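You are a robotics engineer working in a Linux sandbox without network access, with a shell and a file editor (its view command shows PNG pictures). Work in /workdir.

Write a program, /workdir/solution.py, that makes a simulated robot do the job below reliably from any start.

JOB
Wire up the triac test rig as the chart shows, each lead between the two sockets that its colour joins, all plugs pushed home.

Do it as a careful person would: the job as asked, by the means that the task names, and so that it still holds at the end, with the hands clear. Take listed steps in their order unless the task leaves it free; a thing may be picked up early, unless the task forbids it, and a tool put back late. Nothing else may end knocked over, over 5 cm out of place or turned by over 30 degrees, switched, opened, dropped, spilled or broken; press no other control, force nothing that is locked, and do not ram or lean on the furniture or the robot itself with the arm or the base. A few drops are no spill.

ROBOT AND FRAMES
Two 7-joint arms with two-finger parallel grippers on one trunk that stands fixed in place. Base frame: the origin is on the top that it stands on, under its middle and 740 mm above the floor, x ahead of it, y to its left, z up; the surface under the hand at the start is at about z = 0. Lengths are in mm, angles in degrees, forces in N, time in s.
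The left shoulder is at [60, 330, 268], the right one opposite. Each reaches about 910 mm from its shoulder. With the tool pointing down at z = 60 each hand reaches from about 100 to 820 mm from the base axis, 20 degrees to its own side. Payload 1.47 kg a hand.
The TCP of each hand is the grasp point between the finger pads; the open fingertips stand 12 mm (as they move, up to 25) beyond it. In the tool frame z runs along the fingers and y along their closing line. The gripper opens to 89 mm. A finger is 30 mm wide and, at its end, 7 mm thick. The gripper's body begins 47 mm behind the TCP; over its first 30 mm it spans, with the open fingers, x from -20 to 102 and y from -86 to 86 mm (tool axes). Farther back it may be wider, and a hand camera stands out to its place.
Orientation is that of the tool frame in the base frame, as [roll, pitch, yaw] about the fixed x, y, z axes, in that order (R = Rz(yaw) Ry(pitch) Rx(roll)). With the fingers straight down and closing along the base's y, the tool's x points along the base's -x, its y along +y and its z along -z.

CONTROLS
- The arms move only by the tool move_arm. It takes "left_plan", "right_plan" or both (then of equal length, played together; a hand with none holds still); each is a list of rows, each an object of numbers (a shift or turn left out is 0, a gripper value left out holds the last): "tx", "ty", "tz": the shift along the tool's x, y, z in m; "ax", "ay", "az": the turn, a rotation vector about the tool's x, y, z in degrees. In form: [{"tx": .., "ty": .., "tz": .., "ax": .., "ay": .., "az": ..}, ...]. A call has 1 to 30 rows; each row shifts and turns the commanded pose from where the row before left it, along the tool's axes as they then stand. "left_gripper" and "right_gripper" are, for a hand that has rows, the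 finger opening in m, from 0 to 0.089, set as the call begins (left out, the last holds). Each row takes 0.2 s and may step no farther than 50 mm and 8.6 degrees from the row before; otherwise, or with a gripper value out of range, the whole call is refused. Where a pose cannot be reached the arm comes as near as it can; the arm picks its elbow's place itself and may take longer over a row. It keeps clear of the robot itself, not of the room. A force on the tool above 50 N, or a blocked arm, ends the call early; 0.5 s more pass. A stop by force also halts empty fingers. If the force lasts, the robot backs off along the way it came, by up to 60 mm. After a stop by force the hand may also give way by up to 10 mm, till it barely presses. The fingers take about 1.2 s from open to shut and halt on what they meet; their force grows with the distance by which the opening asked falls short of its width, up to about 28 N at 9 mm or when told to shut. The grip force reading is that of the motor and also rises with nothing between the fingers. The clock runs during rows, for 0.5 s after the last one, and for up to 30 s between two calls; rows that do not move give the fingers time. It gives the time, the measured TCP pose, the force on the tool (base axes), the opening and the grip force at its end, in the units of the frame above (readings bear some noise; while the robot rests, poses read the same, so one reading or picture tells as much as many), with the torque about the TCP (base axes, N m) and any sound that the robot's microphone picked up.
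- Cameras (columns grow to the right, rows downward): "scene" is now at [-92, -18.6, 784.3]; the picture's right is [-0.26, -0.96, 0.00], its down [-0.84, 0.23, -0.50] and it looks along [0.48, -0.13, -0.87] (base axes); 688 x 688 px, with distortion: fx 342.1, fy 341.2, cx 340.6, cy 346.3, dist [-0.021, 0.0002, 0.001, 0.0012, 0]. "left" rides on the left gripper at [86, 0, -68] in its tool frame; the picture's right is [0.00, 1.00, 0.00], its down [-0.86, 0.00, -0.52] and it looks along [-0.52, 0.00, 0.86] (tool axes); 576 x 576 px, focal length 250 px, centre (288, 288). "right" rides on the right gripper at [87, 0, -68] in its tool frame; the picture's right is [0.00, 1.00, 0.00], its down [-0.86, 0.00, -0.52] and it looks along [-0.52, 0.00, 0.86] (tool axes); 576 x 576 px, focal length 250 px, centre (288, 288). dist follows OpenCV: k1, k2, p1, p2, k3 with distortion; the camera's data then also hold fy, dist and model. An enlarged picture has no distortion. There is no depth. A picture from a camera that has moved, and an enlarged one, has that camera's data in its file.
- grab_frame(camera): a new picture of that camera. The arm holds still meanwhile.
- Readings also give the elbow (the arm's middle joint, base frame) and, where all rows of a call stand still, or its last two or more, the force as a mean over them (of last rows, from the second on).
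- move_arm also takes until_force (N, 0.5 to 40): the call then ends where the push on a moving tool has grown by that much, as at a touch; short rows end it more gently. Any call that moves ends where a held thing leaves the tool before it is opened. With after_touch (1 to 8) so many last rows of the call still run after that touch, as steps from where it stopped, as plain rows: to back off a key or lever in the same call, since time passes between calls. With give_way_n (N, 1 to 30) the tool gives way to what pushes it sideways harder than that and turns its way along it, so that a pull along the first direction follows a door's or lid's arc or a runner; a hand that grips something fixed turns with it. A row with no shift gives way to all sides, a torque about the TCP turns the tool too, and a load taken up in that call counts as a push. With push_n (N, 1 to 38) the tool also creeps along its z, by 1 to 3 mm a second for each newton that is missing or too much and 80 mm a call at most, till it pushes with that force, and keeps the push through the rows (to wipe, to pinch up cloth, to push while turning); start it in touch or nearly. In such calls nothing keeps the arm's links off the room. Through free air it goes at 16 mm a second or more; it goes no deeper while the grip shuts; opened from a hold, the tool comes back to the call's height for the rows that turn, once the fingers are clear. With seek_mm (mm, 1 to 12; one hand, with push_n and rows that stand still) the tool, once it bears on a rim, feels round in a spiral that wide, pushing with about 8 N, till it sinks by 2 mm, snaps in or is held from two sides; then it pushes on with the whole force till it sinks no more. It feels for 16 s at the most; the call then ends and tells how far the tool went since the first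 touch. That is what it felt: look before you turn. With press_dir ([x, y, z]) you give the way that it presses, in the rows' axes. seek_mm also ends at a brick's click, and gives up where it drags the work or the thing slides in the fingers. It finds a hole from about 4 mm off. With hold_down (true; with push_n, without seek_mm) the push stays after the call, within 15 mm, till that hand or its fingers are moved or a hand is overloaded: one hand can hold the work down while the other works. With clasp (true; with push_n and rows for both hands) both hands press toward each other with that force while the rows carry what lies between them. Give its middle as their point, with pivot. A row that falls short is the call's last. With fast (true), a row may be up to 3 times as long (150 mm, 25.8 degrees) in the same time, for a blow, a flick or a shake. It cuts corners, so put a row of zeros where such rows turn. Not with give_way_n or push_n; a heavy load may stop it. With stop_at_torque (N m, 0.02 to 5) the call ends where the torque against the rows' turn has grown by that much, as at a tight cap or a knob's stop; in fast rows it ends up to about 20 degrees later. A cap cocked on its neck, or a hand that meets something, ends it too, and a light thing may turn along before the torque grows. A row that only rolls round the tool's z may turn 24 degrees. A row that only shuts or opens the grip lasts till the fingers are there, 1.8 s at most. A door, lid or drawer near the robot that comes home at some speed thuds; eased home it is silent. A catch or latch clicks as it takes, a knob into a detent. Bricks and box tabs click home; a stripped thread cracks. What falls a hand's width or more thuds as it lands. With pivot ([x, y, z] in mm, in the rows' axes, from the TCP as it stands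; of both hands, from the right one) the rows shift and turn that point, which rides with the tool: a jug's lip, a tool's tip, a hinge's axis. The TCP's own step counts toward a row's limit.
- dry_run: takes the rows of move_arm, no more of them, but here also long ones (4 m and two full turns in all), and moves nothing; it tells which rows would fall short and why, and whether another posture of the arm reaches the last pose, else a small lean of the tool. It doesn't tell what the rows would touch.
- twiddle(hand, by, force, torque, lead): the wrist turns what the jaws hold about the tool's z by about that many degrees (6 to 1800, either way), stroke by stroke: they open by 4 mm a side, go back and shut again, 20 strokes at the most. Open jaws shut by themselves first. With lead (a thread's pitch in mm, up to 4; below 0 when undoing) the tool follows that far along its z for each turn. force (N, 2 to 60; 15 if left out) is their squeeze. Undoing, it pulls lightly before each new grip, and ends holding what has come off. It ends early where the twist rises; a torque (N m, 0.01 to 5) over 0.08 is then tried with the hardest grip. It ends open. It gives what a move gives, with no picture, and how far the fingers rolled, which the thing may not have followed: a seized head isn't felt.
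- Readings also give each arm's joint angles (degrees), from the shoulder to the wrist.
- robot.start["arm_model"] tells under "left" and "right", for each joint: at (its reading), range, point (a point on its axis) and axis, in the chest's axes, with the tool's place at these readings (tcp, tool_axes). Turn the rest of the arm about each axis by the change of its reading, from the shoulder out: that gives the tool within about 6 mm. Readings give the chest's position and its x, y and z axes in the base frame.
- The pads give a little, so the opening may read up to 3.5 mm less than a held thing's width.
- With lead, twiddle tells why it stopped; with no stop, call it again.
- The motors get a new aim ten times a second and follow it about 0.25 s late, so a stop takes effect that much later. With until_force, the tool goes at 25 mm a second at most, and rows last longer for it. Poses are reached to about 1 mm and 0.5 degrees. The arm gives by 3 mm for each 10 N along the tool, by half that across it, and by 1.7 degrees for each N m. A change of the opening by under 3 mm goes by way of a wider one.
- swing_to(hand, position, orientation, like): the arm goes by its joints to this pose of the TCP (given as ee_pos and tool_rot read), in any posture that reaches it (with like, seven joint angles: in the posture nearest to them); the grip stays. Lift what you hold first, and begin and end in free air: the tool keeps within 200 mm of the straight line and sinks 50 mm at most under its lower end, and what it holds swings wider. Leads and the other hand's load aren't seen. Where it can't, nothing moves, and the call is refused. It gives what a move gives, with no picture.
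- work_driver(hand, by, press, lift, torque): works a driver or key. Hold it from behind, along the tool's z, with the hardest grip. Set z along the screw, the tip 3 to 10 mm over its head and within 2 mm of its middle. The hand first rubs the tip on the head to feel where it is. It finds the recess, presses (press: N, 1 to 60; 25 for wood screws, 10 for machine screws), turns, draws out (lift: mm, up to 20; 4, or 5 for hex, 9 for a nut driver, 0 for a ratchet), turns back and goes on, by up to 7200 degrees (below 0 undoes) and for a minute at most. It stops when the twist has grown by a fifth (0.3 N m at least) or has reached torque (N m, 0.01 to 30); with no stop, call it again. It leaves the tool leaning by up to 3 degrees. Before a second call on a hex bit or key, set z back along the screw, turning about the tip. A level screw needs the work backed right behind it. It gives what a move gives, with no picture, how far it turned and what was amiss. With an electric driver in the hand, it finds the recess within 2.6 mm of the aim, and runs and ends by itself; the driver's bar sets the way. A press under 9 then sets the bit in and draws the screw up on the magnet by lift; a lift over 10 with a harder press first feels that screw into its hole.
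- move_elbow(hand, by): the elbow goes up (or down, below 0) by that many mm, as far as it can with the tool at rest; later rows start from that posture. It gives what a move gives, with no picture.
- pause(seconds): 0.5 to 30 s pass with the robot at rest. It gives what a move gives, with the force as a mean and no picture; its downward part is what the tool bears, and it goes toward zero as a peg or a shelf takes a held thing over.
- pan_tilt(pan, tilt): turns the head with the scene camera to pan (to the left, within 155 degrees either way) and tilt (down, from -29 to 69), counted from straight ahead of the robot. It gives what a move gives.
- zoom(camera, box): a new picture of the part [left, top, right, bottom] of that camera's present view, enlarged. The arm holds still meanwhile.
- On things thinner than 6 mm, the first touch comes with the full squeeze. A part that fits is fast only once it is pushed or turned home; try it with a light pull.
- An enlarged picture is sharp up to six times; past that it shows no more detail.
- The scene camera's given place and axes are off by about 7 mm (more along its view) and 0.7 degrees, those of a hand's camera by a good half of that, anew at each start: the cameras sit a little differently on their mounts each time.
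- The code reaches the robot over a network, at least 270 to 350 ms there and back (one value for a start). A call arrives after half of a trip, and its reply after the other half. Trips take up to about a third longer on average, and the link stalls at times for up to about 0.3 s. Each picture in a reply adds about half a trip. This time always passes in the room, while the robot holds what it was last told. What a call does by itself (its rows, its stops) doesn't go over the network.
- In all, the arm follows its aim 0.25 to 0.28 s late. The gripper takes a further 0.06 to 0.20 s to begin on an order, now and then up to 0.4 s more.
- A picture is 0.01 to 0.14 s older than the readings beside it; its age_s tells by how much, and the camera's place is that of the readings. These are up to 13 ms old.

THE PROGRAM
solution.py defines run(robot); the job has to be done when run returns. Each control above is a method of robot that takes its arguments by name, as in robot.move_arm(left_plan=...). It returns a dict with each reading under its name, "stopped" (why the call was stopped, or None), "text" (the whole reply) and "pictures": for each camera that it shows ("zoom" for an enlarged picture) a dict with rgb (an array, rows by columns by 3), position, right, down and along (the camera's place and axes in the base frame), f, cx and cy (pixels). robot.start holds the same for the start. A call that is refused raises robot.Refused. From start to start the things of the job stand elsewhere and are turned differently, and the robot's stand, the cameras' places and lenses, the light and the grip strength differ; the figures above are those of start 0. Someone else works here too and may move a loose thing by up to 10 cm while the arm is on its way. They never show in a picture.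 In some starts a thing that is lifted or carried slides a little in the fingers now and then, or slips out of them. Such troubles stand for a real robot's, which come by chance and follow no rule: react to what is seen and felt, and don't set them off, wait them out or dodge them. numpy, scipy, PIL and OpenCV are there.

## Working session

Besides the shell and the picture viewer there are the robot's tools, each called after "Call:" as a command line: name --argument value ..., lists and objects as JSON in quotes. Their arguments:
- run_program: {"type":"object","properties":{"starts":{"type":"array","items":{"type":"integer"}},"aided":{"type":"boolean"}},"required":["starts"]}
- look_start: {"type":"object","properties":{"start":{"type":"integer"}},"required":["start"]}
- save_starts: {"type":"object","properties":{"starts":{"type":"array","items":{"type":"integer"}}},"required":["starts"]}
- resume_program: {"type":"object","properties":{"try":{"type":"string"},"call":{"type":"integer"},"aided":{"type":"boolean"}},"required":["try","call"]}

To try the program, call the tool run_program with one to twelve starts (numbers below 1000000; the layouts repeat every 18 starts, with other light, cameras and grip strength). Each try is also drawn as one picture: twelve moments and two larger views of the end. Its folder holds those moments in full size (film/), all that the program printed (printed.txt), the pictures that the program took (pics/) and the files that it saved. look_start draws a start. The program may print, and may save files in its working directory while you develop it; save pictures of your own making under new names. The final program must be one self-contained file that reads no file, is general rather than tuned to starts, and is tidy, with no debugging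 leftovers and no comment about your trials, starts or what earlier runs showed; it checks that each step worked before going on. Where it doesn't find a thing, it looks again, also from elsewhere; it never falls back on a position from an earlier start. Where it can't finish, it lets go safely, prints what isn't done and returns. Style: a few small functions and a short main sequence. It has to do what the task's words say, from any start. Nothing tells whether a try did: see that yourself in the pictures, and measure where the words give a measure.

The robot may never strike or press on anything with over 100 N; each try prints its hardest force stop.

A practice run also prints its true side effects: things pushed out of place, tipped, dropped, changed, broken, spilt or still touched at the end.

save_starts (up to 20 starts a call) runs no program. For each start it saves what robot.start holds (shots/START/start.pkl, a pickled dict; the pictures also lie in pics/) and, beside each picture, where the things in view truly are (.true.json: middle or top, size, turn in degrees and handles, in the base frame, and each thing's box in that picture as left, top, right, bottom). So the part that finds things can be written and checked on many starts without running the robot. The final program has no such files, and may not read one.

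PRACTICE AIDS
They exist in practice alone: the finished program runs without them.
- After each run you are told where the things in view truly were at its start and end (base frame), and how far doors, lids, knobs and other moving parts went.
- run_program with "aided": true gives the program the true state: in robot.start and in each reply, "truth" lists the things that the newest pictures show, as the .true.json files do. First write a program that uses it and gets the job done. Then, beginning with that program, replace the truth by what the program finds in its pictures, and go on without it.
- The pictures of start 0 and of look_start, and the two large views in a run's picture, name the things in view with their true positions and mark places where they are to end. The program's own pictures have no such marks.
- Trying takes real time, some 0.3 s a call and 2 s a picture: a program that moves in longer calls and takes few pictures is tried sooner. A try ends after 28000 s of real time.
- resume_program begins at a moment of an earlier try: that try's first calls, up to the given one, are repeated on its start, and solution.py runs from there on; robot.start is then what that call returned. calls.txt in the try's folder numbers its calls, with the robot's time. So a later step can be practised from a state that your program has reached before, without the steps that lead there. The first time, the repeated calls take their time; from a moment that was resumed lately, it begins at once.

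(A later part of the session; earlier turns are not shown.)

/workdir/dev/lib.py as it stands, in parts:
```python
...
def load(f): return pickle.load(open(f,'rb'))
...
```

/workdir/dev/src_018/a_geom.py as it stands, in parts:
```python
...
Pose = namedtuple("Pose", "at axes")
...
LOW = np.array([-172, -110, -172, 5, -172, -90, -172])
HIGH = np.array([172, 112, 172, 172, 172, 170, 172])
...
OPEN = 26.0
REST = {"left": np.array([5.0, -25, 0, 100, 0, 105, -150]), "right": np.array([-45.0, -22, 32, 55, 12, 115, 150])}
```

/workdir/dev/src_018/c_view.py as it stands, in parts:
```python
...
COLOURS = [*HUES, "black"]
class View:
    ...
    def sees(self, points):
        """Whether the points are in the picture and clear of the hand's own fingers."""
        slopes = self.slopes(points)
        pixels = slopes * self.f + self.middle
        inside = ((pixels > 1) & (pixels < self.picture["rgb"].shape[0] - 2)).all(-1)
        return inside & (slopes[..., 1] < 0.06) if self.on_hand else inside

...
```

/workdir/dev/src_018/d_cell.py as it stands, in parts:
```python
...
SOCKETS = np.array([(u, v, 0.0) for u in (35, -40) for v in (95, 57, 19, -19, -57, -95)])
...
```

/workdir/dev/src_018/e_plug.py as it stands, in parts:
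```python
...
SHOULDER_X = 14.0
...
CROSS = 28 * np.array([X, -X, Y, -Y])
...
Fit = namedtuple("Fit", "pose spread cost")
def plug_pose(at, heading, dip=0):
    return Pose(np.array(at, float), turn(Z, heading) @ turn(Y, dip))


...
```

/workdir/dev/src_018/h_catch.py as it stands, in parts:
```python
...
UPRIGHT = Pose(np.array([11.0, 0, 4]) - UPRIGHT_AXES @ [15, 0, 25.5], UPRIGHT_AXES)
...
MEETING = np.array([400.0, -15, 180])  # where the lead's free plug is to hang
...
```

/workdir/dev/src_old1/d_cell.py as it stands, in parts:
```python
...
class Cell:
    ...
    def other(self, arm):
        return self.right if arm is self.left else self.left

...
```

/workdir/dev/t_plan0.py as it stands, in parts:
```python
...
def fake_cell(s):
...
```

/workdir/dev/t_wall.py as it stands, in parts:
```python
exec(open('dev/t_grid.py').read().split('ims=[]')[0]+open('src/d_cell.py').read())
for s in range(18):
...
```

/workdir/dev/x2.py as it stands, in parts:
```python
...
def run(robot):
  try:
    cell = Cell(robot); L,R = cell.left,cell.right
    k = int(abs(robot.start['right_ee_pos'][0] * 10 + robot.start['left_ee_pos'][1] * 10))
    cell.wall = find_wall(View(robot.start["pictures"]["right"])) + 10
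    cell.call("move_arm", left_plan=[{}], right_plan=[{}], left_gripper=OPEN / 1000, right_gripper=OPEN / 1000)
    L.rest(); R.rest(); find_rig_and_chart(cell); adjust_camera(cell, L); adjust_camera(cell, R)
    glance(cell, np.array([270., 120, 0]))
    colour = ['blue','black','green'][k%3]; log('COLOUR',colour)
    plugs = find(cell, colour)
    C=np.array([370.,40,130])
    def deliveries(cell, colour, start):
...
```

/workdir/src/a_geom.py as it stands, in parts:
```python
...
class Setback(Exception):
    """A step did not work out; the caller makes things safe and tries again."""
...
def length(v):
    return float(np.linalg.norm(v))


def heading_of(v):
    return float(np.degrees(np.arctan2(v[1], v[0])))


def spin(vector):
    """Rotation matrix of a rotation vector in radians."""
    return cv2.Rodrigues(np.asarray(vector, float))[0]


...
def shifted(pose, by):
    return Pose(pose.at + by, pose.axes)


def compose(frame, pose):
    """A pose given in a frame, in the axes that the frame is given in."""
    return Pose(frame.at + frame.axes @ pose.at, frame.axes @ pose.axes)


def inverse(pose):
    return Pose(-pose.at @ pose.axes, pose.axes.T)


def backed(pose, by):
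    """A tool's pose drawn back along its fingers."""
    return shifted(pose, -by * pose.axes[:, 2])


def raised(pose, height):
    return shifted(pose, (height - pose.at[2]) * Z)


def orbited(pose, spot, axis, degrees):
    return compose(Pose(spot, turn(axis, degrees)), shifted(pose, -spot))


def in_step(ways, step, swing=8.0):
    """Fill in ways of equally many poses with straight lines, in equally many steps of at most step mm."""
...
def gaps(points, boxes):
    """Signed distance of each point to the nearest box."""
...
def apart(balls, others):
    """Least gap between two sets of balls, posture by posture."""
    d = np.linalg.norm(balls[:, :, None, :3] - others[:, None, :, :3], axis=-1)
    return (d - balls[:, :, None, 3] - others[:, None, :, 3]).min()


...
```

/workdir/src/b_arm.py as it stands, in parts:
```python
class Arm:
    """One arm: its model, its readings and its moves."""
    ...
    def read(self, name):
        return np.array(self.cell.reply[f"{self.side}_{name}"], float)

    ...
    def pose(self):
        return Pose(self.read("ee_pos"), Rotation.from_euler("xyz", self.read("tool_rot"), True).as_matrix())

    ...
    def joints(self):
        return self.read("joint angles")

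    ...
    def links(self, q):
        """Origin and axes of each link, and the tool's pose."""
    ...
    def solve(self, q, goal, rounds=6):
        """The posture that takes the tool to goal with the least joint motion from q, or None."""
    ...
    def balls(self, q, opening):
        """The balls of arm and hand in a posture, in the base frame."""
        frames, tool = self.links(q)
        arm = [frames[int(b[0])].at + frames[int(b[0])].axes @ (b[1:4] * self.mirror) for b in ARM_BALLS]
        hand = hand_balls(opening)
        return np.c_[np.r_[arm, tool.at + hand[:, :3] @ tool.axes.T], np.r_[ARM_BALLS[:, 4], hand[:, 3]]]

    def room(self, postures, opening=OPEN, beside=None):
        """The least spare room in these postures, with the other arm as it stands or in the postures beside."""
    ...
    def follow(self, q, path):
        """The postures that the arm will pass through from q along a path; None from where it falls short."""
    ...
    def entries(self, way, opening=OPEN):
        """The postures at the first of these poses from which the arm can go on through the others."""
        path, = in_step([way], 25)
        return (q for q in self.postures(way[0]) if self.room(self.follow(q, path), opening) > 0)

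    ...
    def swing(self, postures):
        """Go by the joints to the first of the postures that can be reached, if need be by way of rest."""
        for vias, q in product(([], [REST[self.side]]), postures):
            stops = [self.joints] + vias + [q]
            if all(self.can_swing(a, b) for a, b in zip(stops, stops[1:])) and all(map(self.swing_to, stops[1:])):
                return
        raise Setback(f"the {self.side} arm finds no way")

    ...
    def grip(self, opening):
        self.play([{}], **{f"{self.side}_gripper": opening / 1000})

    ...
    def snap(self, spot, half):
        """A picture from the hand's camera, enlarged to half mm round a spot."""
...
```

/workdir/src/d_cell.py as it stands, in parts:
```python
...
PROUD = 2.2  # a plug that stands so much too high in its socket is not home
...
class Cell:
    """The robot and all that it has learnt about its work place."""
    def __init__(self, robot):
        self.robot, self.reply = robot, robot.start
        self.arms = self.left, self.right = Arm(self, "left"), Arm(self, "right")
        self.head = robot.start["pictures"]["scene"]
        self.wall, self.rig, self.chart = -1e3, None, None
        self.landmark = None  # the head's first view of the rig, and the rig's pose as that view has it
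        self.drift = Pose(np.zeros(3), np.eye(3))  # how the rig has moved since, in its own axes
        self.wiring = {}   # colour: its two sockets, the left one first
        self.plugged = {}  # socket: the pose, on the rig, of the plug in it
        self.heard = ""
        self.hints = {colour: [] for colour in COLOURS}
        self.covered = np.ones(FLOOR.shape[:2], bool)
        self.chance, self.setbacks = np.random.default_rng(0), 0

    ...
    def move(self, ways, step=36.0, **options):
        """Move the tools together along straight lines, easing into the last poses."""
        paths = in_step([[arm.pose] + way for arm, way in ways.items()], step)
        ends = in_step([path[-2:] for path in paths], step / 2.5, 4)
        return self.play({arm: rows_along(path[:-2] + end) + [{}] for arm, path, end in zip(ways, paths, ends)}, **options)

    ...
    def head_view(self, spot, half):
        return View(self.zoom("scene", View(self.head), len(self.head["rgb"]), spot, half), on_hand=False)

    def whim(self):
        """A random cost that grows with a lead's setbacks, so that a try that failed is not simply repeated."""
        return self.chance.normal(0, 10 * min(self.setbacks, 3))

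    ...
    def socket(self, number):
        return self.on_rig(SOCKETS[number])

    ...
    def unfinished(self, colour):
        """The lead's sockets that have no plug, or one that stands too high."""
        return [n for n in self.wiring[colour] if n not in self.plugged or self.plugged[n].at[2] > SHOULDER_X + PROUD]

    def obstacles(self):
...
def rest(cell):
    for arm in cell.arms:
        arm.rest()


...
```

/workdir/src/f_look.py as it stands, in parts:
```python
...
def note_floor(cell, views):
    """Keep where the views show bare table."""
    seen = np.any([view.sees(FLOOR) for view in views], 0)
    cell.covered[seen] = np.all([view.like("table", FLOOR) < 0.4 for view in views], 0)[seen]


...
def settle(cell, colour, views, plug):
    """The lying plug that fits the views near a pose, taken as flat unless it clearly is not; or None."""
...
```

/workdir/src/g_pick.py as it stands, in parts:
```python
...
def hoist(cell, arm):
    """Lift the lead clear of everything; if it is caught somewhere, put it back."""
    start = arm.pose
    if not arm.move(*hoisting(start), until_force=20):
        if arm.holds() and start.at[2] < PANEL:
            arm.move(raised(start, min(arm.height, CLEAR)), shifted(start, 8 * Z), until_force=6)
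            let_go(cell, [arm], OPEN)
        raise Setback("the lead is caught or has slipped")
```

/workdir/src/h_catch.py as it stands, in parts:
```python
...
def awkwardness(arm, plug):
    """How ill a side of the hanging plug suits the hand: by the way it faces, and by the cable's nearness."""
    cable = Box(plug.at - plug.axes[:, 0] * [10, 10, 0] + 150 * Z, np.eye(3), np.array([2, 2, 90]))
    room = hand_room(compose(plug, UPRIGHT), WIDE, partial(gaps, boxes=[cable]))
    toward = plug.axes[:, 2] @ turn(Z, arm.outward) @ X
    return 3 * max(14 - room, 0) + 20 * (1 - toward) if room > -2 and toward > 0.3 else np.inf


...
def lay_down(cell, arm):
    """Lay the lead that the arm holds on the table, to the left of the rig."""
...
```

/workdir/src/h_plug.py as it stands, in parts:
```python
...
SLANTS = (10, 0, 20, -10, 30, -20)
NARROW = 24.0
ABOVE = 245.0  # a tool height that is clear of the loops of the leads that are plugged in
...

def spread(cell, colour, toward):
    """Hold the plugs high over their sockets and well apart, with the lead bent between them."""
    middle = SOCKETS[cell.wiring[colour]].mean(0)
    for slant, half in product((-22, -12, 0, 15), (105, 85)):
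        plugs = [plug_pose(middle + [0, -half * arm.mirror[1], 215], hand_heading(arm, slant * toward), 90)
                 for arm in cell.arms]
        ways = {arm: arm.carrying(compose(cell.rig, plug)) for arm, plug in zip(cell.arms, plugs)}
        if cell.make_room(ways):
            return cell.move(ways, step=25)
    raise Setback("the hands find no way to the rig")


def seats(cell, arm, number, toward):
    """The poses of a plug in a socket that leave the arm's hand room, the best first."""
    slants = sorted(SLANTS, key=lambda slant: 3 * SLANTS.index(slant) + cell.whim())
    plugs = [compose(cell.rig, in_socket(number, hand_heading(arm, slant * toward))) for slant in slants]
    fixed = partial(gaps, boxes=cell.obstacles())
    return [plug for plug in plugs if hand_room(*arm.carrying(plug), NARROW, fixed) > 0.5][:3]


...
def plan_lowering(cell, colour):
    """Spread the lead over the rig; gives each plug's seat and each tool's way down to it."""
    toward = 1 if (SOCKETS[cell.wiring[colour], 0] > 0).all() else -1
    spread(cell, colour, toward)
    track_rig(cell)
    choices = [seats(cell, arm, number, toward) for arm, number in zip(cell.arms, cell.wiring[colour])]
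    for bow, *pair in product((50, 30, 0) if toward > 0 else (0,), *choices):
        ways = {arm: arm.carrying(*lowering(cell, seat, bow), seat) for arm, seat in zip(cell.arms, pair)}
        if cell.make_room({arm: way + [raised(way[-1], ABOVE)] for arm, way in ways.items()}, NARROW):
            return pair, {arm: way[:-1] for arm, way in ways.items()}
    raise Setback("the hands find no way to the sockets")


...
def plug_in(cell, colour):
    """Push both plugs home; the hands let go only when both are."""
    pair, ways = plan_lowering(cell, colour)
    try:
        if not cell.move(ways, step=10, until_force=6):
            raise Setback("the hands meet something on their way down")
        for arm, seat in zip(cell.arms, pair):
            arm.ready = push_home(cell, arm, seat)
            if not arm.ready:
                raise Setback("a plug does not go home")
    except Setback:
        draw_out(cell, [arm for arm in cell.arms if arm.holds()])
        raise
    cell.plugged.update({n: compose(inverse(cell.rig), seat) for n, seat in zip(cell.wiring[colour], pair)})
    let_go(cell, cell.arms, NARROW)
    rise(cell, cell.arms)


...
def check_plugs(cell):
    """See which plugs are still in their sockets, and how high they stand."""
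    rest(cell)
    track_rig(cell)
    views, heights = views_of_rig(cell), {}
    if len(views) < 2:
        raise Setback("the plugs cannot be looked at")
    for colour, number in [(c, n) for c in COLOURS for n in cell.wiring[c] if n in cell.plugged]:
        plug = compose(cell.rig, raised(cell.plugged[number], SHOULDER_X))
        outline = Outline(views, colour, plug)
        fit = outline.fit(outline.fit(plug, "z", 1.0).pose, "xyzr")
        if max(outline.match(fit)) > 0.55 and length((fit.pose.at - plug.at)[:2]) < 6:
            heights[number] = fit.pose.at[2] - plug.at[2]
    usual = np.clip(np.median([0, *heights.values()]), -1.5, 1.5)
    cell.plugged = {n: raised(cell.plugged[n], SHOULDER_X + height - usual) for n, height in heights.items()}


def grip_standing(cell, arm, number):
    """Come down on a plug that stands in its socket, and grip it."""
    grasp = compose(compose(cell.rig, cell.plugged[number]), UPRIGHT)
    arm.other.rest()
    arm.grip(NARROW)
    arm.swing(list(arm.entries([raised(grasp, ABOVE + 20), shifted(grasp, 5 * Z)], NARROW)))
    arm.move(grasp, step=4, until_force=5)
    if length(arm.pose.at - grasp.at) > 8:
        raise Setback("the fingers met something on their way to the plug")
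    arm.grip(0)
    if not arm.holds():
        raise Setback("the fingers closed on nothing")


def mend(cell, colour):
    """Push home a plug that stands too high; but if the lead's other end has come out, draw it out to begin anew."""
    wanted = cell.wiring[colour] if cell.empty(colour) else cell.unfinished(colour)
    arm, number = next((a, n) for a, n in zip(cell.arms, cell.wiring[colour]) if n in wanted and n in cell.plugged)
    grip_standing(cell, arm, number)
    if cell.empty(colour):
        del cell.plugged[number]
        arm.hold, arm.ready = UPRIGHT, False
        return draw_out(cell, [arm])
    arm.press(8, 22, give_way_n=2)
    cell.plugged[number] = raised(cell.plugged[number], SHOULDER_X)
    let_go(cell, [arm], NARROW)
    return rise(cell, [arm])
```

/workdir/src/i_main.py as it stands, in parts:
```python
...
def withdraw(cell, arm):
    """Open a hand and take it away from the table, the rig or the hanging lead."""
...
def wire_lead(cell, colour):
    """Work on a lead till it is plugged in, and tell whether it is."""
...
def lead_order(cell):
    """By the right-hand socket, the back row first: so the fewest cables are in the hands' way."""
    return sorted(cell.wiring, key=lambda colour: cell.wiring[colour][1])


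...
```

```bash
cd /workdir; python - <<'EOF'
def sub(f, a, b, n=1):
    s=open(f).read(); assert s.count(a)>=1, (f, a); open(f,'w').write(s.replace(a,b,n))
sub('src/d_cell.py','''        self.plugged = {}  # socket: the pose, on the rig, of the plug in it
''','''        self.seats = {}    # socket: the pose, on the rig, in which a plug was pushed into it
        self.plugged = {}  # socket: how far the plug in it stands above home
''')
sub('src/d_cell.py','''        return [n for n in self.wiring[colour] if n not in self.plugged or self.plugged[n].at[2] > SHOULDER_X + PROUD]''',
'''        return [number for number in self.wiring[colour] if self.plugged.get(number, np.inf) > PROUD]''')
sub('src/h_plug.py','''    cell.plugged.update({n: compose(inverse(cell.rig), seat) for n, seat in zip(cell.wiring[colour], pair)})
''','''    for number, seat in zip(cell.wiring[colour], pair):
        cell.seats[number], cell.plugged[number] = compose(inverse(cell.rig), seat), 0.0
''')
sub('src/h_plug.py','''for n in cell.wiring[c] if n in cell.plugged]:
        plug = compose(cell.rig, raised(cell.plugged[number], SHOULDER_X))''','''for n in cell.wiring[c] if n in cell.seats]:
        plug = compose(cell.rig, cell.seats[number])''')
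sub('src/h_plug.py','''    cell.plugged = {n: raised(cell.plugged[n], SHOULDER_X + height - usual) for n, height in heights.items()}''',
'''    cell.plugged = {number: height - usual for number, height in heights.items()}''')
sub('src/h_plug.py','''    grasp = compose(compose(cell.rig, cell.plugged[number]), UPRIGHT)
    arm.other.rest()
    arm.grip(NARROW)
    arm.swing(list(arm.entries([raised(grasp, ABOVE + 20), shifted(grasp, 5 * Z)], NARROW)))
    arm.move''','''    plug = shifted(compose(cell.rig, cell.seats[number]), max(cell.plugged[number], 0) * Z)
    arm.other.rest()
    arm.grip(NARROW)
    for angle in sorted((0, 15, -15, 90, -90), key=lambda angle: abs(angle) / 8 + cell.whim()):
        grasp = orbited(compose(plug, UPRIGHT), plug.at, Z, angle)
        postures = list(arm.entries([raised(grasp, ABOVE + 20), grasp], NARROW))
        if postures:
            break
    arm.swing(postures)
    arm.move''')
sub('src/h_plug.py','''    cell.plugged[number] = raised(cell.plugged[number], SHOULDER_X)
''','''    cell.plugged[number] = 0.0
''')
sub('src/g_pick.py','''shifted(start, 8 * Z), until_force=6)''','''shifted(start, 8 * Z), step=20)''')
EOF
cat > dev/t_kin.py <<'EOF'
# kinematic dry run of the whole job with a fake robot:  t_kin.py "[0,3]" seed [v]   env M=meeting  X=1 also tests mend/lay_down
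exec(open('/workdir/dev/t_plan0.py').read().split("if __name__")[0])
import os
rng=np.random.default_rng(int(sys.argv[2]) if len(sys.argv)>2 else 0)
def setq(c,arm,q):
    p=arm.links(q)[1]; s=arm.side
    c.reply={**c.reply,s+'_joint angles':q,s+'_ee_pos':p.at,s+'_tool_rot':Rotation.from_matrix(p.axes).as_euler('xyz',True)}
STAT={}
def call(c,name,**k):
    c.reply={**c.reply,'stopped':None,'text':'snap'}; c.heard='snap'
    if name=='swing_to': setq(c,getattr(c,k['hand']),np.array(k['like'])); STAT['t']+=3
    if name=='move_arm':
        n=max(len(k.get(a.side+'_plan',[])) for a in c.arms); STAT['t']+=.2*n+.9
        for i in range(n):
            for a in c.arms:
                rows=k.get(a.side+'_plan')
                if not rows or not rows[i]: continue
                r=list(rows[i].values()); g=compose(a.pose,Pose(np.array(r[:3])*1000,spin(np.radians(r[3:])))); q=a.solve(a.joints,g,12)
                assert length(r[:3])<.05 and length(r[3:])<8.6
                if q is None or (q<LOW-3).any() or (q>HIGH+3).any(): print('   !! short',STAT['step'],a.side,a.joints.round()); raise Setback('short')
                setq(c,a,q); a.cell.reply[a.side+'_ee_pos']=g.at
                if i%3==0:
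                    rm=a.room([q],20)
                    if rm<-4 and STAT.get('said')!=STAT['step']: STAT['said']=STAT['step']; print('   !! room %.0f'%rm,STAT['step'],a.side,a.pose.at.round(),q.round())
            ends=[a.plug for a in c.arms if a.hold]
            if len(ends)==2:
                d=length(ends[0].at-45*ends[0].axes[:,0]-ends[1].at+45*ends[1].axes[:,0]); STAT['d'][STAT['step']]=max(STAT['d'].get(STAT['step'],0),round(d))
        for a in c.arms:
            if a.side+'_gripper' in k: g=k[a.side+'_gripper']*1000; c.reply[a.side+'_opening']=max(g,12); c.reply[a.side+'_gripper_force']=28*(g==0)
    return c.reply
Cell.call=call
class NV: pass
Arm.snap=lambda *a: NV()
track_rig=lambda c: False
def take(cell,arm,colour,pick):
    arm.swing([pick.posture]); g=compose(pick.plug.pose,pick.hold); arm.move(backed(g,90),g); arm.hold,arm.ready=pick.hold,False; arm.grip(0)
    z=pick.hold.axes; print('  ',colour,arm.side[0],pick.plug.pose.at[:2].round(),'lean %.0f'%np.degrees(np.arcsin(z[0,2])),'flip'*int(z[0,0]<0),'shift %.0f'%(pick.hold.at+25.5*z[:,2])[0],'open %.0f'%pick.opening,end=' ')
HP=[None]; TILT=float(os.environ.get('TILT',12)); KEEP=[None]
def plug_spots_(*a):
    if KEEP[0] is not None: KEEP[0]=None; return [HP[0]]
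    c=STAT['c']; at=a[2].at+rng.normal(0,[16,16,8]); p=plug_pose(at,rng.uniform(0,360),90); HP[0]=Pose(at,spin(np.radians(rng.normal(0,TILT,3)))@p.axes); return [HP[0]]
def wrap(n):
    f=globals()[n]
    def g(*a,**k): STAT['step']=n; return f(*a,**k)
    globals()[n]=g
for n in('catch','hand_over','plug_in','pick_up','mend','lay_down','views_of_rig'): wrap(n)
_pc=plan_catch
def plan_catch(c,arm,plug,angles):
    a,s=_pc(c,arm,plug,angles)
    if a is not None: KEEP[0]=a; HP[0]=s; _p('turn',a,end=' ')
    return a,s
_lo=lowering
def lowering(c,s,b): STAT['bow']=b; return _lo(c,s,b)
_sp=spread
def spread(c,col,t): _sp(c,col,t); STAT['spread']=(round(heading_of(c.left.plug.axes[:,2]@c.rig.axes)),round(length(c.left.plug.at-c.right.plug.at)))
_mr=Cell.make_room
def mr(c,ways,opening=OPEN):
    q0=[a.joints for a in c.arms]; r=_mr(c,ways,opening)
    for a,q in zip(c.arms,q0):
        if length(a.joints-q)>1: _p('[sw %s %s %.0f]'%(STAT['step'][:4],a.side[0],length(a.joints-q)),end='')
    if not r and VERB:
        paths = in_step([[arm.pose] + way for arm, way in ways.items()], 25)
        P={arm: arm.follow(arm.joints, path[1:]) for arm, path in zip(ways, paths)}
        for a in ways:
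            for i,q in enumerate(P[a]):
                o=P[a.other][i] if a.other in P else a.other.joints
                if q is None or (q<LOW).any() or (q>HIGH).any(): print('      no',STAT['step'],a.side,i,len(P[a]),'limit',P[a][i-1]); break
                if o is not None and (o>LOW).all() and (o<HIGH).all() and a.room([q],opening,[o])<=0:
                    B=a.balls(q,opening); sp=gaps(B[:,:3],c.obstacles())-B[:,3]; k=sp.argmin()
                    print('      no',STAT['step'],a.side,i,len(P[a]),'room %.0f'%a.room([q],opening,[o]),'obst ball',k,B[k].round(),'%.0f'%sp[k],'other %.0f'%apart(B[None],a.other.balls(o,OPEN)[None]),q.round()); break
    return r
VERB=len(sys.argv)>3
Cell.make_room=mr
if 'M' in os.environ: MEETING[:]=eval(os.environ['M'])
_p=print
def print(*a,**k):
    if 'lead:' in str(a[0]):
        STAT['n']=STAT.get('n',0)+1; _p('\n     **',*a,end=' ')
        if STAT['n']%3==0: raise StopIteration
    else: _p(*a,**k)
real=(plug_spots,rough_plug,Outline)
class FO:
    def __init__(s,*a): pass
    def match(s,f): return [1,1]
    def fit(s,p,*f): return Fit(p,0,0)
fit_hanging=lambda v,c,p,rolls=0:p
for s in eval(sys.argv[1]):
    plug_spots,rough_plug,Outline=real
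    c,V=fake_cell(s); STAT.update(t=0,d={},c=c); print(s,c.rig.at.round(),round(heading_of(c.rig.axes[:,0])),'wall',round(c.wall)); T0=time.time()
    for a in c.arms: setq(c,a,REST[a.side])
    P={}
    for side,spot,cols in(('right',np.array([280,-380,6.]),("red","yellow","purple")),('left',np.array([280,120,6.]),("black","blue","green"))):
        vs=[V[side+'z0'],V[side+'z1']]; note_floor(c,vs)
        for col in cols:
            ps=[settle(c,col,vs,rough_plug(vs,col,h,range(0,-95,-3),'xyzh')) for h in plug_spots(vs[0],col,plug_pose(spot,0),260) if vs[1].sees(h.at+CROSS).all()]
            P[col]=sorted(filter(None,ps),key=lambda p:p.crowding)
    plug_spots,rough_plug,Outline=plug_spots_,(lambda v,c,h,*a:h),FO
    search=lambda c,col:[P[col]]
    order=lead_order(c)
    if 'PB' in os.environ: order[4:]=order[:3:-1]
    for col in order:
        STAT['colour']=col
        if not P[col]: print('  ',col,'not in the stored views'); c.plugged.update({m:0 for m in c.wiring[col]}); continue
        STAT['n']=0
        with suppress(StopIteration): wire_lead(c,col)
        print('spread',STAT.get('spread'),[m in c.plugged and round(heading_of(c.seats[m].axes[:,2])%360) for m in c.wiring[col]],'bow',STAT.get('bow'),flush=True)
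        for a in c.arms: a.hold=None
        try: check_plugs(c)
        except Setback as e: print('   check:',e)
        for a in c.arms: setq(c,a,REST[a.side])
    print('   t',round(STAT['t']),STAT['d'],'cpu',round(time.time()-T0))
    if 'X' in os.environ:
        for col in order:
            for arm,m in zip(c.arms,c.wiring[col]):
                if m not in c.seats: continue
                c.plugged[m]=4; c.setbacks=0
                try: mend(c,col); _p(m,round(heading_of(-arm.pose.axes[:,2]@c.rig.axes)%360),end='; ')
                except Setback as e: _p(m,e,end='; '); c.plugged[m]=0
        for arm in c.arms:
            rest(c); arm.hold=UPRIGHT; arm.grip(0)
            try: lay_down(c,arm); _p('laid',arm.side,end=' ')
            except Setback as e: _p('lay',arm.side,e)
            withdraw(c,arm)
        _p()
EOF
cd dev; (X=1 python t_kin.py "[0,1,2]" 0 > /tmp/k0.txt 2>&1 &  X=1 python t_kin.py "[3,4,5]" 0 > /tmp/k1.txt 2>&1; wait); cat /tmp/k0.txt /tmp/k1.txt
```

```text
0 [ 381. -153.   48.] 4 wall -542
   red r [ 199. -314.] lean 25 flip shift 0 open 26 [sw catc l 30]turn 60 spread (68, 210) [100, 260] bow 50
   yellow r [ 261. -430.] lean 25  shift 0 open 26 [sw catc l 30]turn 60 spread (68, 210) [100, 260] bow 50
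   blue l [209.  19.] lean 0  shift 0 open 26 turn -60 spread (112, 210) [80, 280] bow 0
   green l [313.  49.] lean 0  shift 0 open 26 spread (112, 210) [80, 280] bow 0
   black not in the stored views
   purple r [ 256. -476.] lean 25  shift 0 open 26 spread (112, 210) [70, 280] bow 0
   t 650 {'hand_over': 231, 'plug_in': 240} cpu 34
1 100; 4 260; 2 100; 5 260; 6 81; 8 280; 7 80; 9 280; 3 70; 11 280; laid left laid right 
1 [360. -97.  48.] -3 wall -490
   red r [ 278. -287.] lean 25 flip shift 0 open 26 turn -60 [sw hand r 30][sw catc l 29]turn 60 [sw plug r 30]spread (68, 210) [100, 260] bow 50
   yellow r [ 170. -325.] lean 58  shift 0 open 26 [sw plug r 30]spread (68, 210) [100, 260] bow 50
   blue l [366.  78.] lean 0  shift 0 open 26 spread (112, 210) [80, 280] bow 0
   green not in the stored views
   black l [263. 208.] lean 25 flip shift 0 open 26 spread (112, 210) [80, 280] bow 0
   purple r [ 268. -389.] lean 25  shift 0 open 26 turn 30 spread (112, 210) [70, 280] bow 0
   t 647 {'hand_over': 223, 'plug_in': 235} cpu 34
1 101; 4 260; 2 100; 5 260; 6 80; 8 280; 0 80; 10 280; 3 70; 11 280; laid left laid right 
2 [364. -90.  48.] -1 wall -490
   red not in the stored views
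   yellow r [ 213. -380.] lean 25  shift 0 open 26 [sw catc r 30]turn -60 [sw plug r 30]spread (68, 210) [100, 260] bow 50
   blue l [305. 130.] lean 0  shift 0 open 26 [sw plug r 29]spread (112, 210) [80, 280] bow 0
   green l [206.  23.] lean 0  shift 0 open 26 spread (112, 210) [80, 280] bow 0
   black l [183. 141.] lean 25  shift 0 open 26 spread (112, 210) [80, 280] bow 0
   purple r [ 274. -421.] lean 23  shift 0 open 34 spread (112, 210) [70, 280] bow 0
   t 623 {'hand_over': 226, 'plug_in': 230} cpu 30
2 100; 5 260; 6 80; 8 280; 7 80; 9 280; 0 80; 10 280; 3 70; 11 280; laid left laid right 
3 [326. -99.  48.] 8 wall -490
   red r [ 368. -306.] lean 25 flip shift 0 open 26 [sw catc l 30]turn 60 [sw plug r 30]spread (68, 210) [100, 260] bow 50
   yellow r [ 294. -362.] lean 25  shift 0 open 26 [sw catc l 30]turn 60 [sw plug l 29][sw plug r 30]spread (68, 210) [100, 260] bow 50
   blue l [211. 182.] lean 25  shift 0 open 26 turn -60 [sw plug r 28]spread (112, 210) [80, 280] bow 0
   green l [169.   7.] lean 0  shift 0 open 26 spread (112, 210) [80, 280] bow 0
   black l [190. 222.] lean 25  shift 0 open 26 spread (112, 210) [80, 280] bow 0
   purple r [ 220. -396.] lean 25  shift 0 open 26 [sw catc r 30]turn -60 [sw catc l 29]turn 60 spread (112, 210) [70, 280] bow 0
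   t 805 {'hand_over': 231, 'plug_in': 238} cpu 46
1 102; 4 260; 2 101; 5 260; 6 81; 8 280; 7 81; 9 280; 0 81; 10 280; 3 70; 11 280; laid left laid right 
4 [ 411. -197.   48.] -7 wall -590
   red r [ 203. -300.] lean 23  shift 0 open 34 [sw hand r 30]spread (68, 210) [100, 260] bow 50
   yellow r [ 258. -397.] lean 25  shift 0 open 26 spread (68, 210) [100, 260] bow 50
   blue l [168.  -1.] lean 0  shift 0 open 26 spread (112, 210) [80, 280] bow 0
   green l [258.  17.] lean 0  shift 0 open 26 [sw catc l 85]turn 60 turn -60 spread (112, 210) [80, 280] bow 0
   black l [256. 140.] lean 0  shift 0 open 26 spread (112, 210) [80, 280] bow 0
   purple r [ 194. -476.] lean 25  shift 0 open 26 spread (112, 210) [70, 280] bow 0
   t 760 {'hand_over': 230, 'plug_in': 238} cpu 36
1 100; 4 260; 2 100; 5 260; 6 80; 8 280; 7 80; 9 280; 0 80; 10 280; 3 70; 11 280; laid left laid right 
5 [ 380. -155.   48.] 3 wall -542
   red r [ 190. -253.] lean 23  shift 0 open 34 [sw hand r 60]spread (68, 210) [100, 260] bow 50
   yellow r [ 207. -415.] lean 25  shift 0 open 26 spread (68, 210) [100, 260] bow 50
   blue l [169.  14.] lean 0  shift 0 open 26 spread (112, 210) [80, 280] bow 0
   green l [376.  45.] lean 0  shift 0 open 26 spread (112, 210) [80, 280] bow 0
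   black l [295. 161.] lean 0  shift 0 open 26 spread (112, 210) [80, 280] bow 0
   purple r [ 226. -473.] lean 25  shift 0 open 26 turn -60 turn -60 [sw plug l 28]spread (112, 210) [70, 280] bow 0
   t 753 {'hand_over': 225, 'plug_in': 244} cpu 34
1 100; 4 260; 2 100; 5 260; 6 81; 8 280; 7 80; 9 280; 0 80; 10 280; 3 70; 11 280; laid left laid right 
```

```bash
cd /workdir; python - <<'EOF'
def sub(f, a, b, n=1):
    s=open(f).read(); assert s.count(a)>=1, (f, a); open(f,'w').write(s.replace(a,b,n))
sub('src/h_plug.py','''    toward = 1 if (SOCKETS[cell.wiring[colour], 0] > 0).all() else -1
''','''    toward = slack_side(cell, colour)
''')
sub('src/h_plug.py','''def spread(cell''','''def slack_side(cell, colour):
    """Where a lead's slack is to fall, clear of the other sockets: 1 for the rig's back, -1 for its front."""
    return 1 if (SOCKETS[cell.wiring[colour], 0] > 0).all() else -1


def spread(cell''')
import pickle
for k in range(18):
    s=pickle.load(open(f'shots/{k}/start.pkl','rb')); print(k,int(round(s['left_ee_pos'][0]))%2,s['left_ee_pos'][0],end=' | ')
EOF
cat > dev/log.py <<'EOF'


# ======== dev logging
import pickle, time, traceback, sys, io
np.set_printoptions(precision=1, suppress=True, linewidth=170)
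_LOG = []; _N = [0]; _CELL = [None]
def log(*a):
    c = _CELL[0]
    line = '[%d %.0f] ' % (_N[0], c.reply['time_s'] if c else 0) + ' '.join(str(x) for x in a)
    with open('log.txt', 'a') as f: f.write(line + '\n')
_init = Cell.__init__
def _i(self, robot): _init(self, robot); _CELL[0] = self
Cell.__init__ = _i
_call = Cell.call
CAP = 1800
class Cap(BaseException): pass
_CTX = ['']
def _c(self, name, **kw):
    if self.reply['time_s'] > CAP: raise Cap('time cap')
    try: r = _call(self, name, **kw)
    except Setback as e:
        log('REFUSED', name, str(e)[:200]); raise
    finally: _N[0] += 1
    extra = [l for l in r['text'].split('\n') if 'heard' in l or 'first touch' in l or 'short' in l]
    if r['stopped'] or extra:
        who = sys._getframe(1)
        while who.f_code.co_name in ('play', 'move', 'press', '_pl', 'take_posture', 'swing_to', '<genexpr>', 'swing', 'reach'): who = who.f_back
        log('    @' + who.f_code.co_name, name[:5], {k: v for k, v in kw.items() if 'plan' not in k and k not in ('press_dir','like','orientation','position')}, str(r['stopped'])[11:50], [e[:230].replace('the left tool went since the first ','').replace('the right tool went since the first ','') for e in extra],
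            *[(a.side[0], a.pose.at.round(), a.read('wrist_force')) for a in self.arms if r['stopped'] and a.side + '_plan' in kw])
    return r
Cell.call = _c
def _state(name):
    c = _CELL[0]
    d = {k: getattr(c, k) for k in ('wall', 'wiring', 'plugged')}
    d['seats'] = {n: tuple(p) for n, p in c.seats.items()}
    d['rig'], d['chart'], d['covered'] = tuple(c.rig), tuple(c.chart), np.packbits(c.covered)
    d['arms'] = {a.side: (a.camera_fix, a.white) for a in (c.left, c.right)}
    d['reply'] = {k: v for k, v in c.reply.items() if k not in ('pictures', 'arm_model')}
    pickle.dump(d, open('state_%04d_%s.pkl' % (_N[0], name), 'wb'))
_snap = Arm.snap
def _s(self, spot, half):
    v = _snap(self, spot, half); v.tag = '%04d' % _N[0]
    cv2.imwrite('v%s.png' % v.tag, v.picture['rgb'][..., ::-1])
    pickle.dump(({k: x for k, x in v.picture.items() if k != 'rgb'}, self.camera_fix, self.white, spot, _CELL[0].reply.get('truth')), open('v%s.pkl' % v.tag, 'wb'))
    return v
Arm.snap = _s
def _truth(colour, at):
    best = None
    for t in _CELL[0].reply.get('truth') or []:
        if t['name'] == colour + ' plug' and length(np.array(t['centre']) - at) < 15: best = t
    return best
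def _wrap(name, before=None, after=None):
    f = globals()[name]
    def g(*a, **k):
        if before: before(*a, **k)
        t = time.process_time(); r = f(*a, **k)
        if after: after(r, time.process_time() - t, *a, **k)
        return r
    globals()[name] = g
def _ps(p): return None if p is None else '%s h%.0f' % (p.at.round(), np.degrees(np.arctan2(*(p.axes[:, 0] if abs(p.axes[2, 0]) < .7 else p.axes[:, 2])[1::-1])) % 360)
def _err(colour, p):
    t = _truth(colour, p.at)
    return 'no truth' if t is None else 'err %s tilt %.0f/%s yaw %.0f/%.0f' % ((p.at + 4 * p.axes[:, 0] - t['centre']) @ p.axes, np.degrees(np.arccos(min(1, -p.axes[2, 0]))), t['tilt'], heading_of(p.axes[:, 1]) % 90, t['yaw'] % 90)
def _settled(r, dt, cell, colour, views, p):
    if r is None: return log('  settle none', colour, _ps(p), [v.tag for v in views])
    log('  plug', colour, _ps(r.pose), 'crowd %.2f' % r.crowding, [v.tag for v in views], _err(colour, r.pose))
AIDED = lambda: 'truth' in _CELL[0].reply
def _inhand(arm, colour, tag):
    if AIDED(): arm.snap(arm.plug.at, 45)
    log('  INHAND', tag, arm.side, _err(colour, arm.plug), 'open', arm.read('opening'), arm.read('gripper_force'), 'F', arm.read('wrist_force'))
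_hv = Cell.head_view; _TAG = ['x']
def _h(c, spot, half):
    v = _hv(c, spot, half); cv2.imwrite('h%04d_%s.png' % (_N[0], _TAG[0]), v.picture['rgb'][..., ::-1]); _TAG[0] = 'x'; return v
Cell.head_view = _h
def _head(c, tag): _TAG[0] = tag; c.head_view(c.rig.at + 30 * Z, 220)
_COL = [None]
_wrap('settle', after=_settled)
_wrap('survey', after=lambda r, dt, c: (log('survey rig', c.rig.at, 'wall', c.wall, 'chart', c.chart.at, c.left.camera_fix, c.right.camera_fix, {k: [(round(float(h[0]), 2), *h[1].at[:2].round().tolist()) for h in v] for k, v in c.hints.items()}), _state('survey')))
_wrap('wire_lead', before=lambda c, colour: (log('LEAD', colour, sorted(c.plugged)), _COL.__setitem__(0, colour)))
_wrap('glance', before=lambda c, spot: log('  glance', spot))
_wrap('track_rig', after=lambda r, dt, c: r and log('RIGMOVED', c.drift.at, '%.1f' % heading_of(c.drift.axes[:, 0])))
_wrap('plan_pick', after=lambda p, dt, arm, picks: log('  PICK %.1fs' % dt, arm.side, len(picks), p and (_ps(p.plug.pose), 'toolz', p.hold.axes[:, 2].round(2).tolist(), 'shift %.0f open %.0f' % ((p.hold.at + 25.5 * p.hold.axes[:, 2])[0], p.opening), 'q', p.posture.round())))
_wrap('take', after=lambda r, dt, c, arm, *a: log('  gripped', arm.read('opening'), arm.read('gripper_force'), 'F', arm.read('wrist_force')))
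_om = Outline.match; _SH = [None]
def _omm(o, fit): _SH[0] = r = _om(o, fit); _SH.append((fit.pose, r)); return r
Outline.match = _omm
_fh = fit_hanging
def fit_hanging(views, colour, plug, rolls=(0,)):
    try: return _fh(views, colour, plug, rolls)
    finally: p, s = _SH[-1]; log('  hanging', _ps(p), np.round(s, 2).tolist(), [v.tag for v in views], _err(colour, p))
_wrap('catch', before=lambda c, arm, colour: log(' CATCH', arm.side), after=lambda r, dt, c, arm, colour: log('  caught pushed %.1f' % (arm.hold.at - UPRIGHT.at)[2], arm.read('opening')))
_wrap('plan_catch', after=lambda r, dt, c, arm, plug, angles: log('  plan %.1fs' % dt, r[0], _ps(r[1]), 'awk %.0f' % awkwardness(arm, r[1])))
_wrap('hand_over', before=lambda c, arm: log(' HANDOVER', arm.side))
_wrap('plug_in', before=lambda c, colour: (log(' PLUGIN'), _TAG.__setitem__(0, 'spread')))
_BOW = [0]
_wrap('lowering', before=lambda c, s, b: _BOW.__setitem__(0, b))
_wrap('plan_lowering', after=lambda r, dt, c, colour: log('  seats %.1fs' % dt, 'bow', _BOW[0], [_ps(p) for p in r[0]]))
_mr = Cell.make_room
def _m(c, ways, opening=OPEN):
    q0 = [(a.joints, a.pose.at) for a in c.arms]; r = _mr(c, ways, opening)
    for a, (q, at) in zip(c.arms, q0):
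        if length(a.joints - q) > 3: log('   swivel', a.side, (a.joints - q).round(), a.pose.at - at)
    return r
Cell.make_room = _m
_press = Arm.press; _SEAT = [None]
def _pr(self, rows, force, **o):
    b = self.plug.at - _SEAT[0].at if self.hold and _SEAT[0] else None; at = self.pose.at
    _press(self, rows, force, **o); log('    press', force, 'from', b, 'by', self.pose.at - at, 'F', self.read('wrist_force'))
Arm.press = _pr
_wrap('push_home', before=lambda c, arm, seat: (_SEAT.__setitem__(0, seat), arm is c.left and _head(c, 'over'), _inhand(arm, _COL[0], 'over')), after=lambda r, dt, c, arm, seat: log('  PUSH', r, arm.plug.at - seat.at, 'F', arm.read('wrist_force'), 'open', arm.read('opening')))
_wrap('draw_out', before=lambda c, arms: (log('  DRAWOUT'), _head(c, 'fail'), [a.snap(a.plug.at + 10 * -Z, 60) for a in arms]))
_wrap('mend', before=lambda c, colour: log(' MEND', colour))
_wrap('put_aside', before=lambda c: log(' PUTASIDE'))
def _checked(r, dt, c):
    nums = [n for col in COLOURS for n in c.wiring[col] if n in c.seats]; fits = _SH[-len(nums):] if nums else []
    out = []
    for n, (p, s) in sorted(zip(nums, fits)):
        col = next(k for k, v in c.wiring.items() if n in v); t = _truth(col, c.socket(n) + 10 * Z)
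        out.append('%d:%s(%.1f,%.1f|%.2f,%.2f|%s)' % (n, '%.1f' % c.plugged[n] if n in c.plugged else 'MISSING', *(p.at - c.socket(n))[:2], *s, t and round(t['centre'][2] - 58, 1)))
    log('CHECK %.1fs' % dt, *out); _state('check')
_wrap('check_plugs', before=lambda c: _TAG.__setitem__(0, _COL[0]), after=_checked)
_print = print
def print(*a):
    e = sys.exc_info()[1]
    log('PRINT', *a, '' if e is None or isinstance(e, Setback) else 'Error ' + traceback.format_exc()[-700:]); (_print(*a) if a[0].startswith(('Not', 'All', 'Giv')) else None)
_run = run
def run(robot):
    try: _run(robot)
    except BaseException:
        log('CAP' if sys.exc_info()[0] is Cap else traceback.format_exc()[-1500:]); _print(traceback.format_exc()[-40:])
EOF
cat > dev/ab.py <<'EOF'


# ======== split test: B = purple before black
_B = lambda c: int(round(c.robot.start['left_ee_pos'][0])) % 2
_lo, _ss, _se = lead_order, slack_side, seats
def lead_order(c):
    o = _lo(c)
    return o[:4] + o[:3:-1] if _B(c) else o
def slack_side(c, colour): return 1 if _B(c) and colour == 'purple' else _ss(c, colour)
def seats(c, arm, number, toward):
    global SLANTS
    keep = SLANTS
    if _B(c) and number == 11: SLANTS = (30, 20, 10, 0, -10)
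    if _B(c) and number == 10: toward = 1
    try: return _se(c, arm, number, toward)
    finally: SLANTS = keep
EOF
sed -i "s#^real=(plug_spots#if 'PB' in os.environ: exec(open('/workdir/dev/ab.py').read()); _B=lambda c:1\nreal=(plug_spots#; /order\[4:\]=order/d" dev/t_kin.py
cd dev; (PB=1 python t_kin.py "[6,8,10,11]" 1 > /tmp/k0.txt 2>&1 &  PB=1 python t_kin.py "[12,13,16,17]" 1 > /tmp/k1.txt 2>&1; wait); cat /tmp/k0.txt /tmp/k1.txt | grep -E "^[0-9]|purple|black|\*\*|!!| t |check|Error"
```

```text
0 1 390.6 | 1 1 318.6 | 2 0 388.1 | 3 1 498.9 | 4 1 463.0 | 5 1 318.9 | 6 0 386.4 | 7 0 453.5 | 8 0 383.8 | 9 0 462.2 | 10 0 388.2 | 11 1 388.8 | 12 0 486.2 | 13 1 458.6 | 14 0 462.3 | 15 0 390.0 | 16 1 380.9 | 17 1 389.0 | 6 [ 381. -107.   48.] -4 wall -490
    def g(*a,**k): STAT['step']=n; return f(*a,**k)
TypeError: lead_order() takes 1 positional argument but 3 were given
12 [ 327. -102.   48.] 2 wall -490
    def g(*a,**k): STAT['step']=n; return f(*a,**k)
TypeError: lead_order() takes 1 positional argument but 3 were given
```

```bash
cd /workdir/dev; sed -i 's/_lo, _ss, _se =/_lord, _ss, _se =/; s/o = _lo(c)/o = _lord(c)/' ab.py; (PB=1 python t_kin.py "[6,8,10,11]" 1 > /tmp/k0.txt 2>&1 &  PB=1 python t_kin.py "[12,13,16,17]" 1 > /tmp/k1.txt 2>&1; wait); cat /tmp/k0.txt /tmp/k1.txt | grep -E "^[0-9]|purple|black|\*\*|!!| t |check|Error"
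```

```text
6 [ 381. -107.   48.] -4 wall -490
   purple r [ 300. -429.] lean 0 flip shift 0 open 26 turn 30 spread (68, 210) [100, 260] bow 50
   black l [185. 168.] lean 25  shift 0 open 26 spread (112, 210) [80, 260] bow 0
   t 768 {'hand_over': 223, 'plug_in': 238} cpu 42
8 [ 358. -102.   48.] -4 wall -490
   purple r [ 225. -347.] lean 25  shift 0 open 26 
     ** The purple lead: the hands find no way to the sockets. [sw plug r 30]spread (68, 210) [80, 270] bow 50
   black l [198. 266.] lean 25  shift 0 open 26 spread (112, 210) [80, 270] bow 0
   t 635 {'hand_over': 224, 'plug_in': 249} cpu 45
10 [343. -94.  48.] -2 wall -490
   purple r [ 351. -418.] lean 0 flip shift 0 open 26 turn 30 
     ** The purple lead: the hands find no way to the sockets. 
     ** The purple lead: the hands find no way to the sockets. [sw plug r 30]spread (68, 210) [100, 280] bow 50
   black l [299. 236.] lean 0  shift 0 open 26 [sw plug r 30]spread (112, 210) [80, 270] bow 0
   t 652 {'hand_over': 234, 'plug_in': 237} cpu 53
11 [ 343. -107.   48.] -2 wall -490
   purple r [ 220. -377.] lean 25  shift 0 open 26 
     ** The purple lead: the hands find no way to the sockets. spread (68, 210) [110, 270] bow 50
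   black l [150.  74.] lean 0  shift 0 open 26 spread (112, 210) [80, 270] bow 0
   t 620 {'hand_over': 227, 'plug_in': 243} cpu 41
12 [ 327. -102.   48.] 2 wall -490
   purple r [ 200. -421.] lean 45  shift 0 open 26 turn 30 
     ** The purple lead: the hands find no way to the sockets. spread (68, 210) [100, 270] bow 50
   black l [214. 181.] lean 25  shift 0 open 26 spread (112, 210) [80, 270] bow 0
   t 764 {'hand_over': 225, 'plug_in': 238} cpu 55
13 [354. -90.  48.] 3 wall -490
     ** The purple lead: the right arm finds no way. 
     ** The purple lead: the right arm finds no way.    purple r [ 372. -406.] lean 0 flip shift -9 open 26 turn -90 [sw hand r 89]spread (68, 210) [90, 260] bow 50
   black l [376. 238.] lean 0 flip shift 0 open 26 turn 90 [sw plug r 30]spread (112, 210) [80, 260] bow 0
   t 806 {'hand_over': 243, 'plug_in': 248} cpu 44
16 [ 386. -104.   48.] -1 wall -490
     ** The yellow lead: the plug hangs turned out of the hand's reach. [sw catc r 29]spread (68, 210) [100, 250] bow 50
   purple r [ 175. -412.] lean 45  shift 0 open 26 spread (68, 210) [100, 250] bow 50
   black l [206. 191.] lean 25  shift 0 open 26 spread (112, 210) [80, 260] bow 0
   t 745 {'hand_over': 231, 'plug_in': 239} cpu 39
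17 [ 351. -103.   48.] -1 wall -490
   purple r [ 308. -413.] lean 0  shift 0 open 26 
     ** The purple lead: the hands find no way to the sockets. [sw plug r 30]spread (68, 210) [100, 280] bow 50
   black l [255. 233.] lean 25  shift 0 open 26 
     ** The black lead: the plug hangs turned out of the hand's reach. [sw catc l 30]turn 30 spread (112, 210) [80, 270] bow 0
   t 664 {'hand_over': 242, 'plug_in': 229} cpu 47
```

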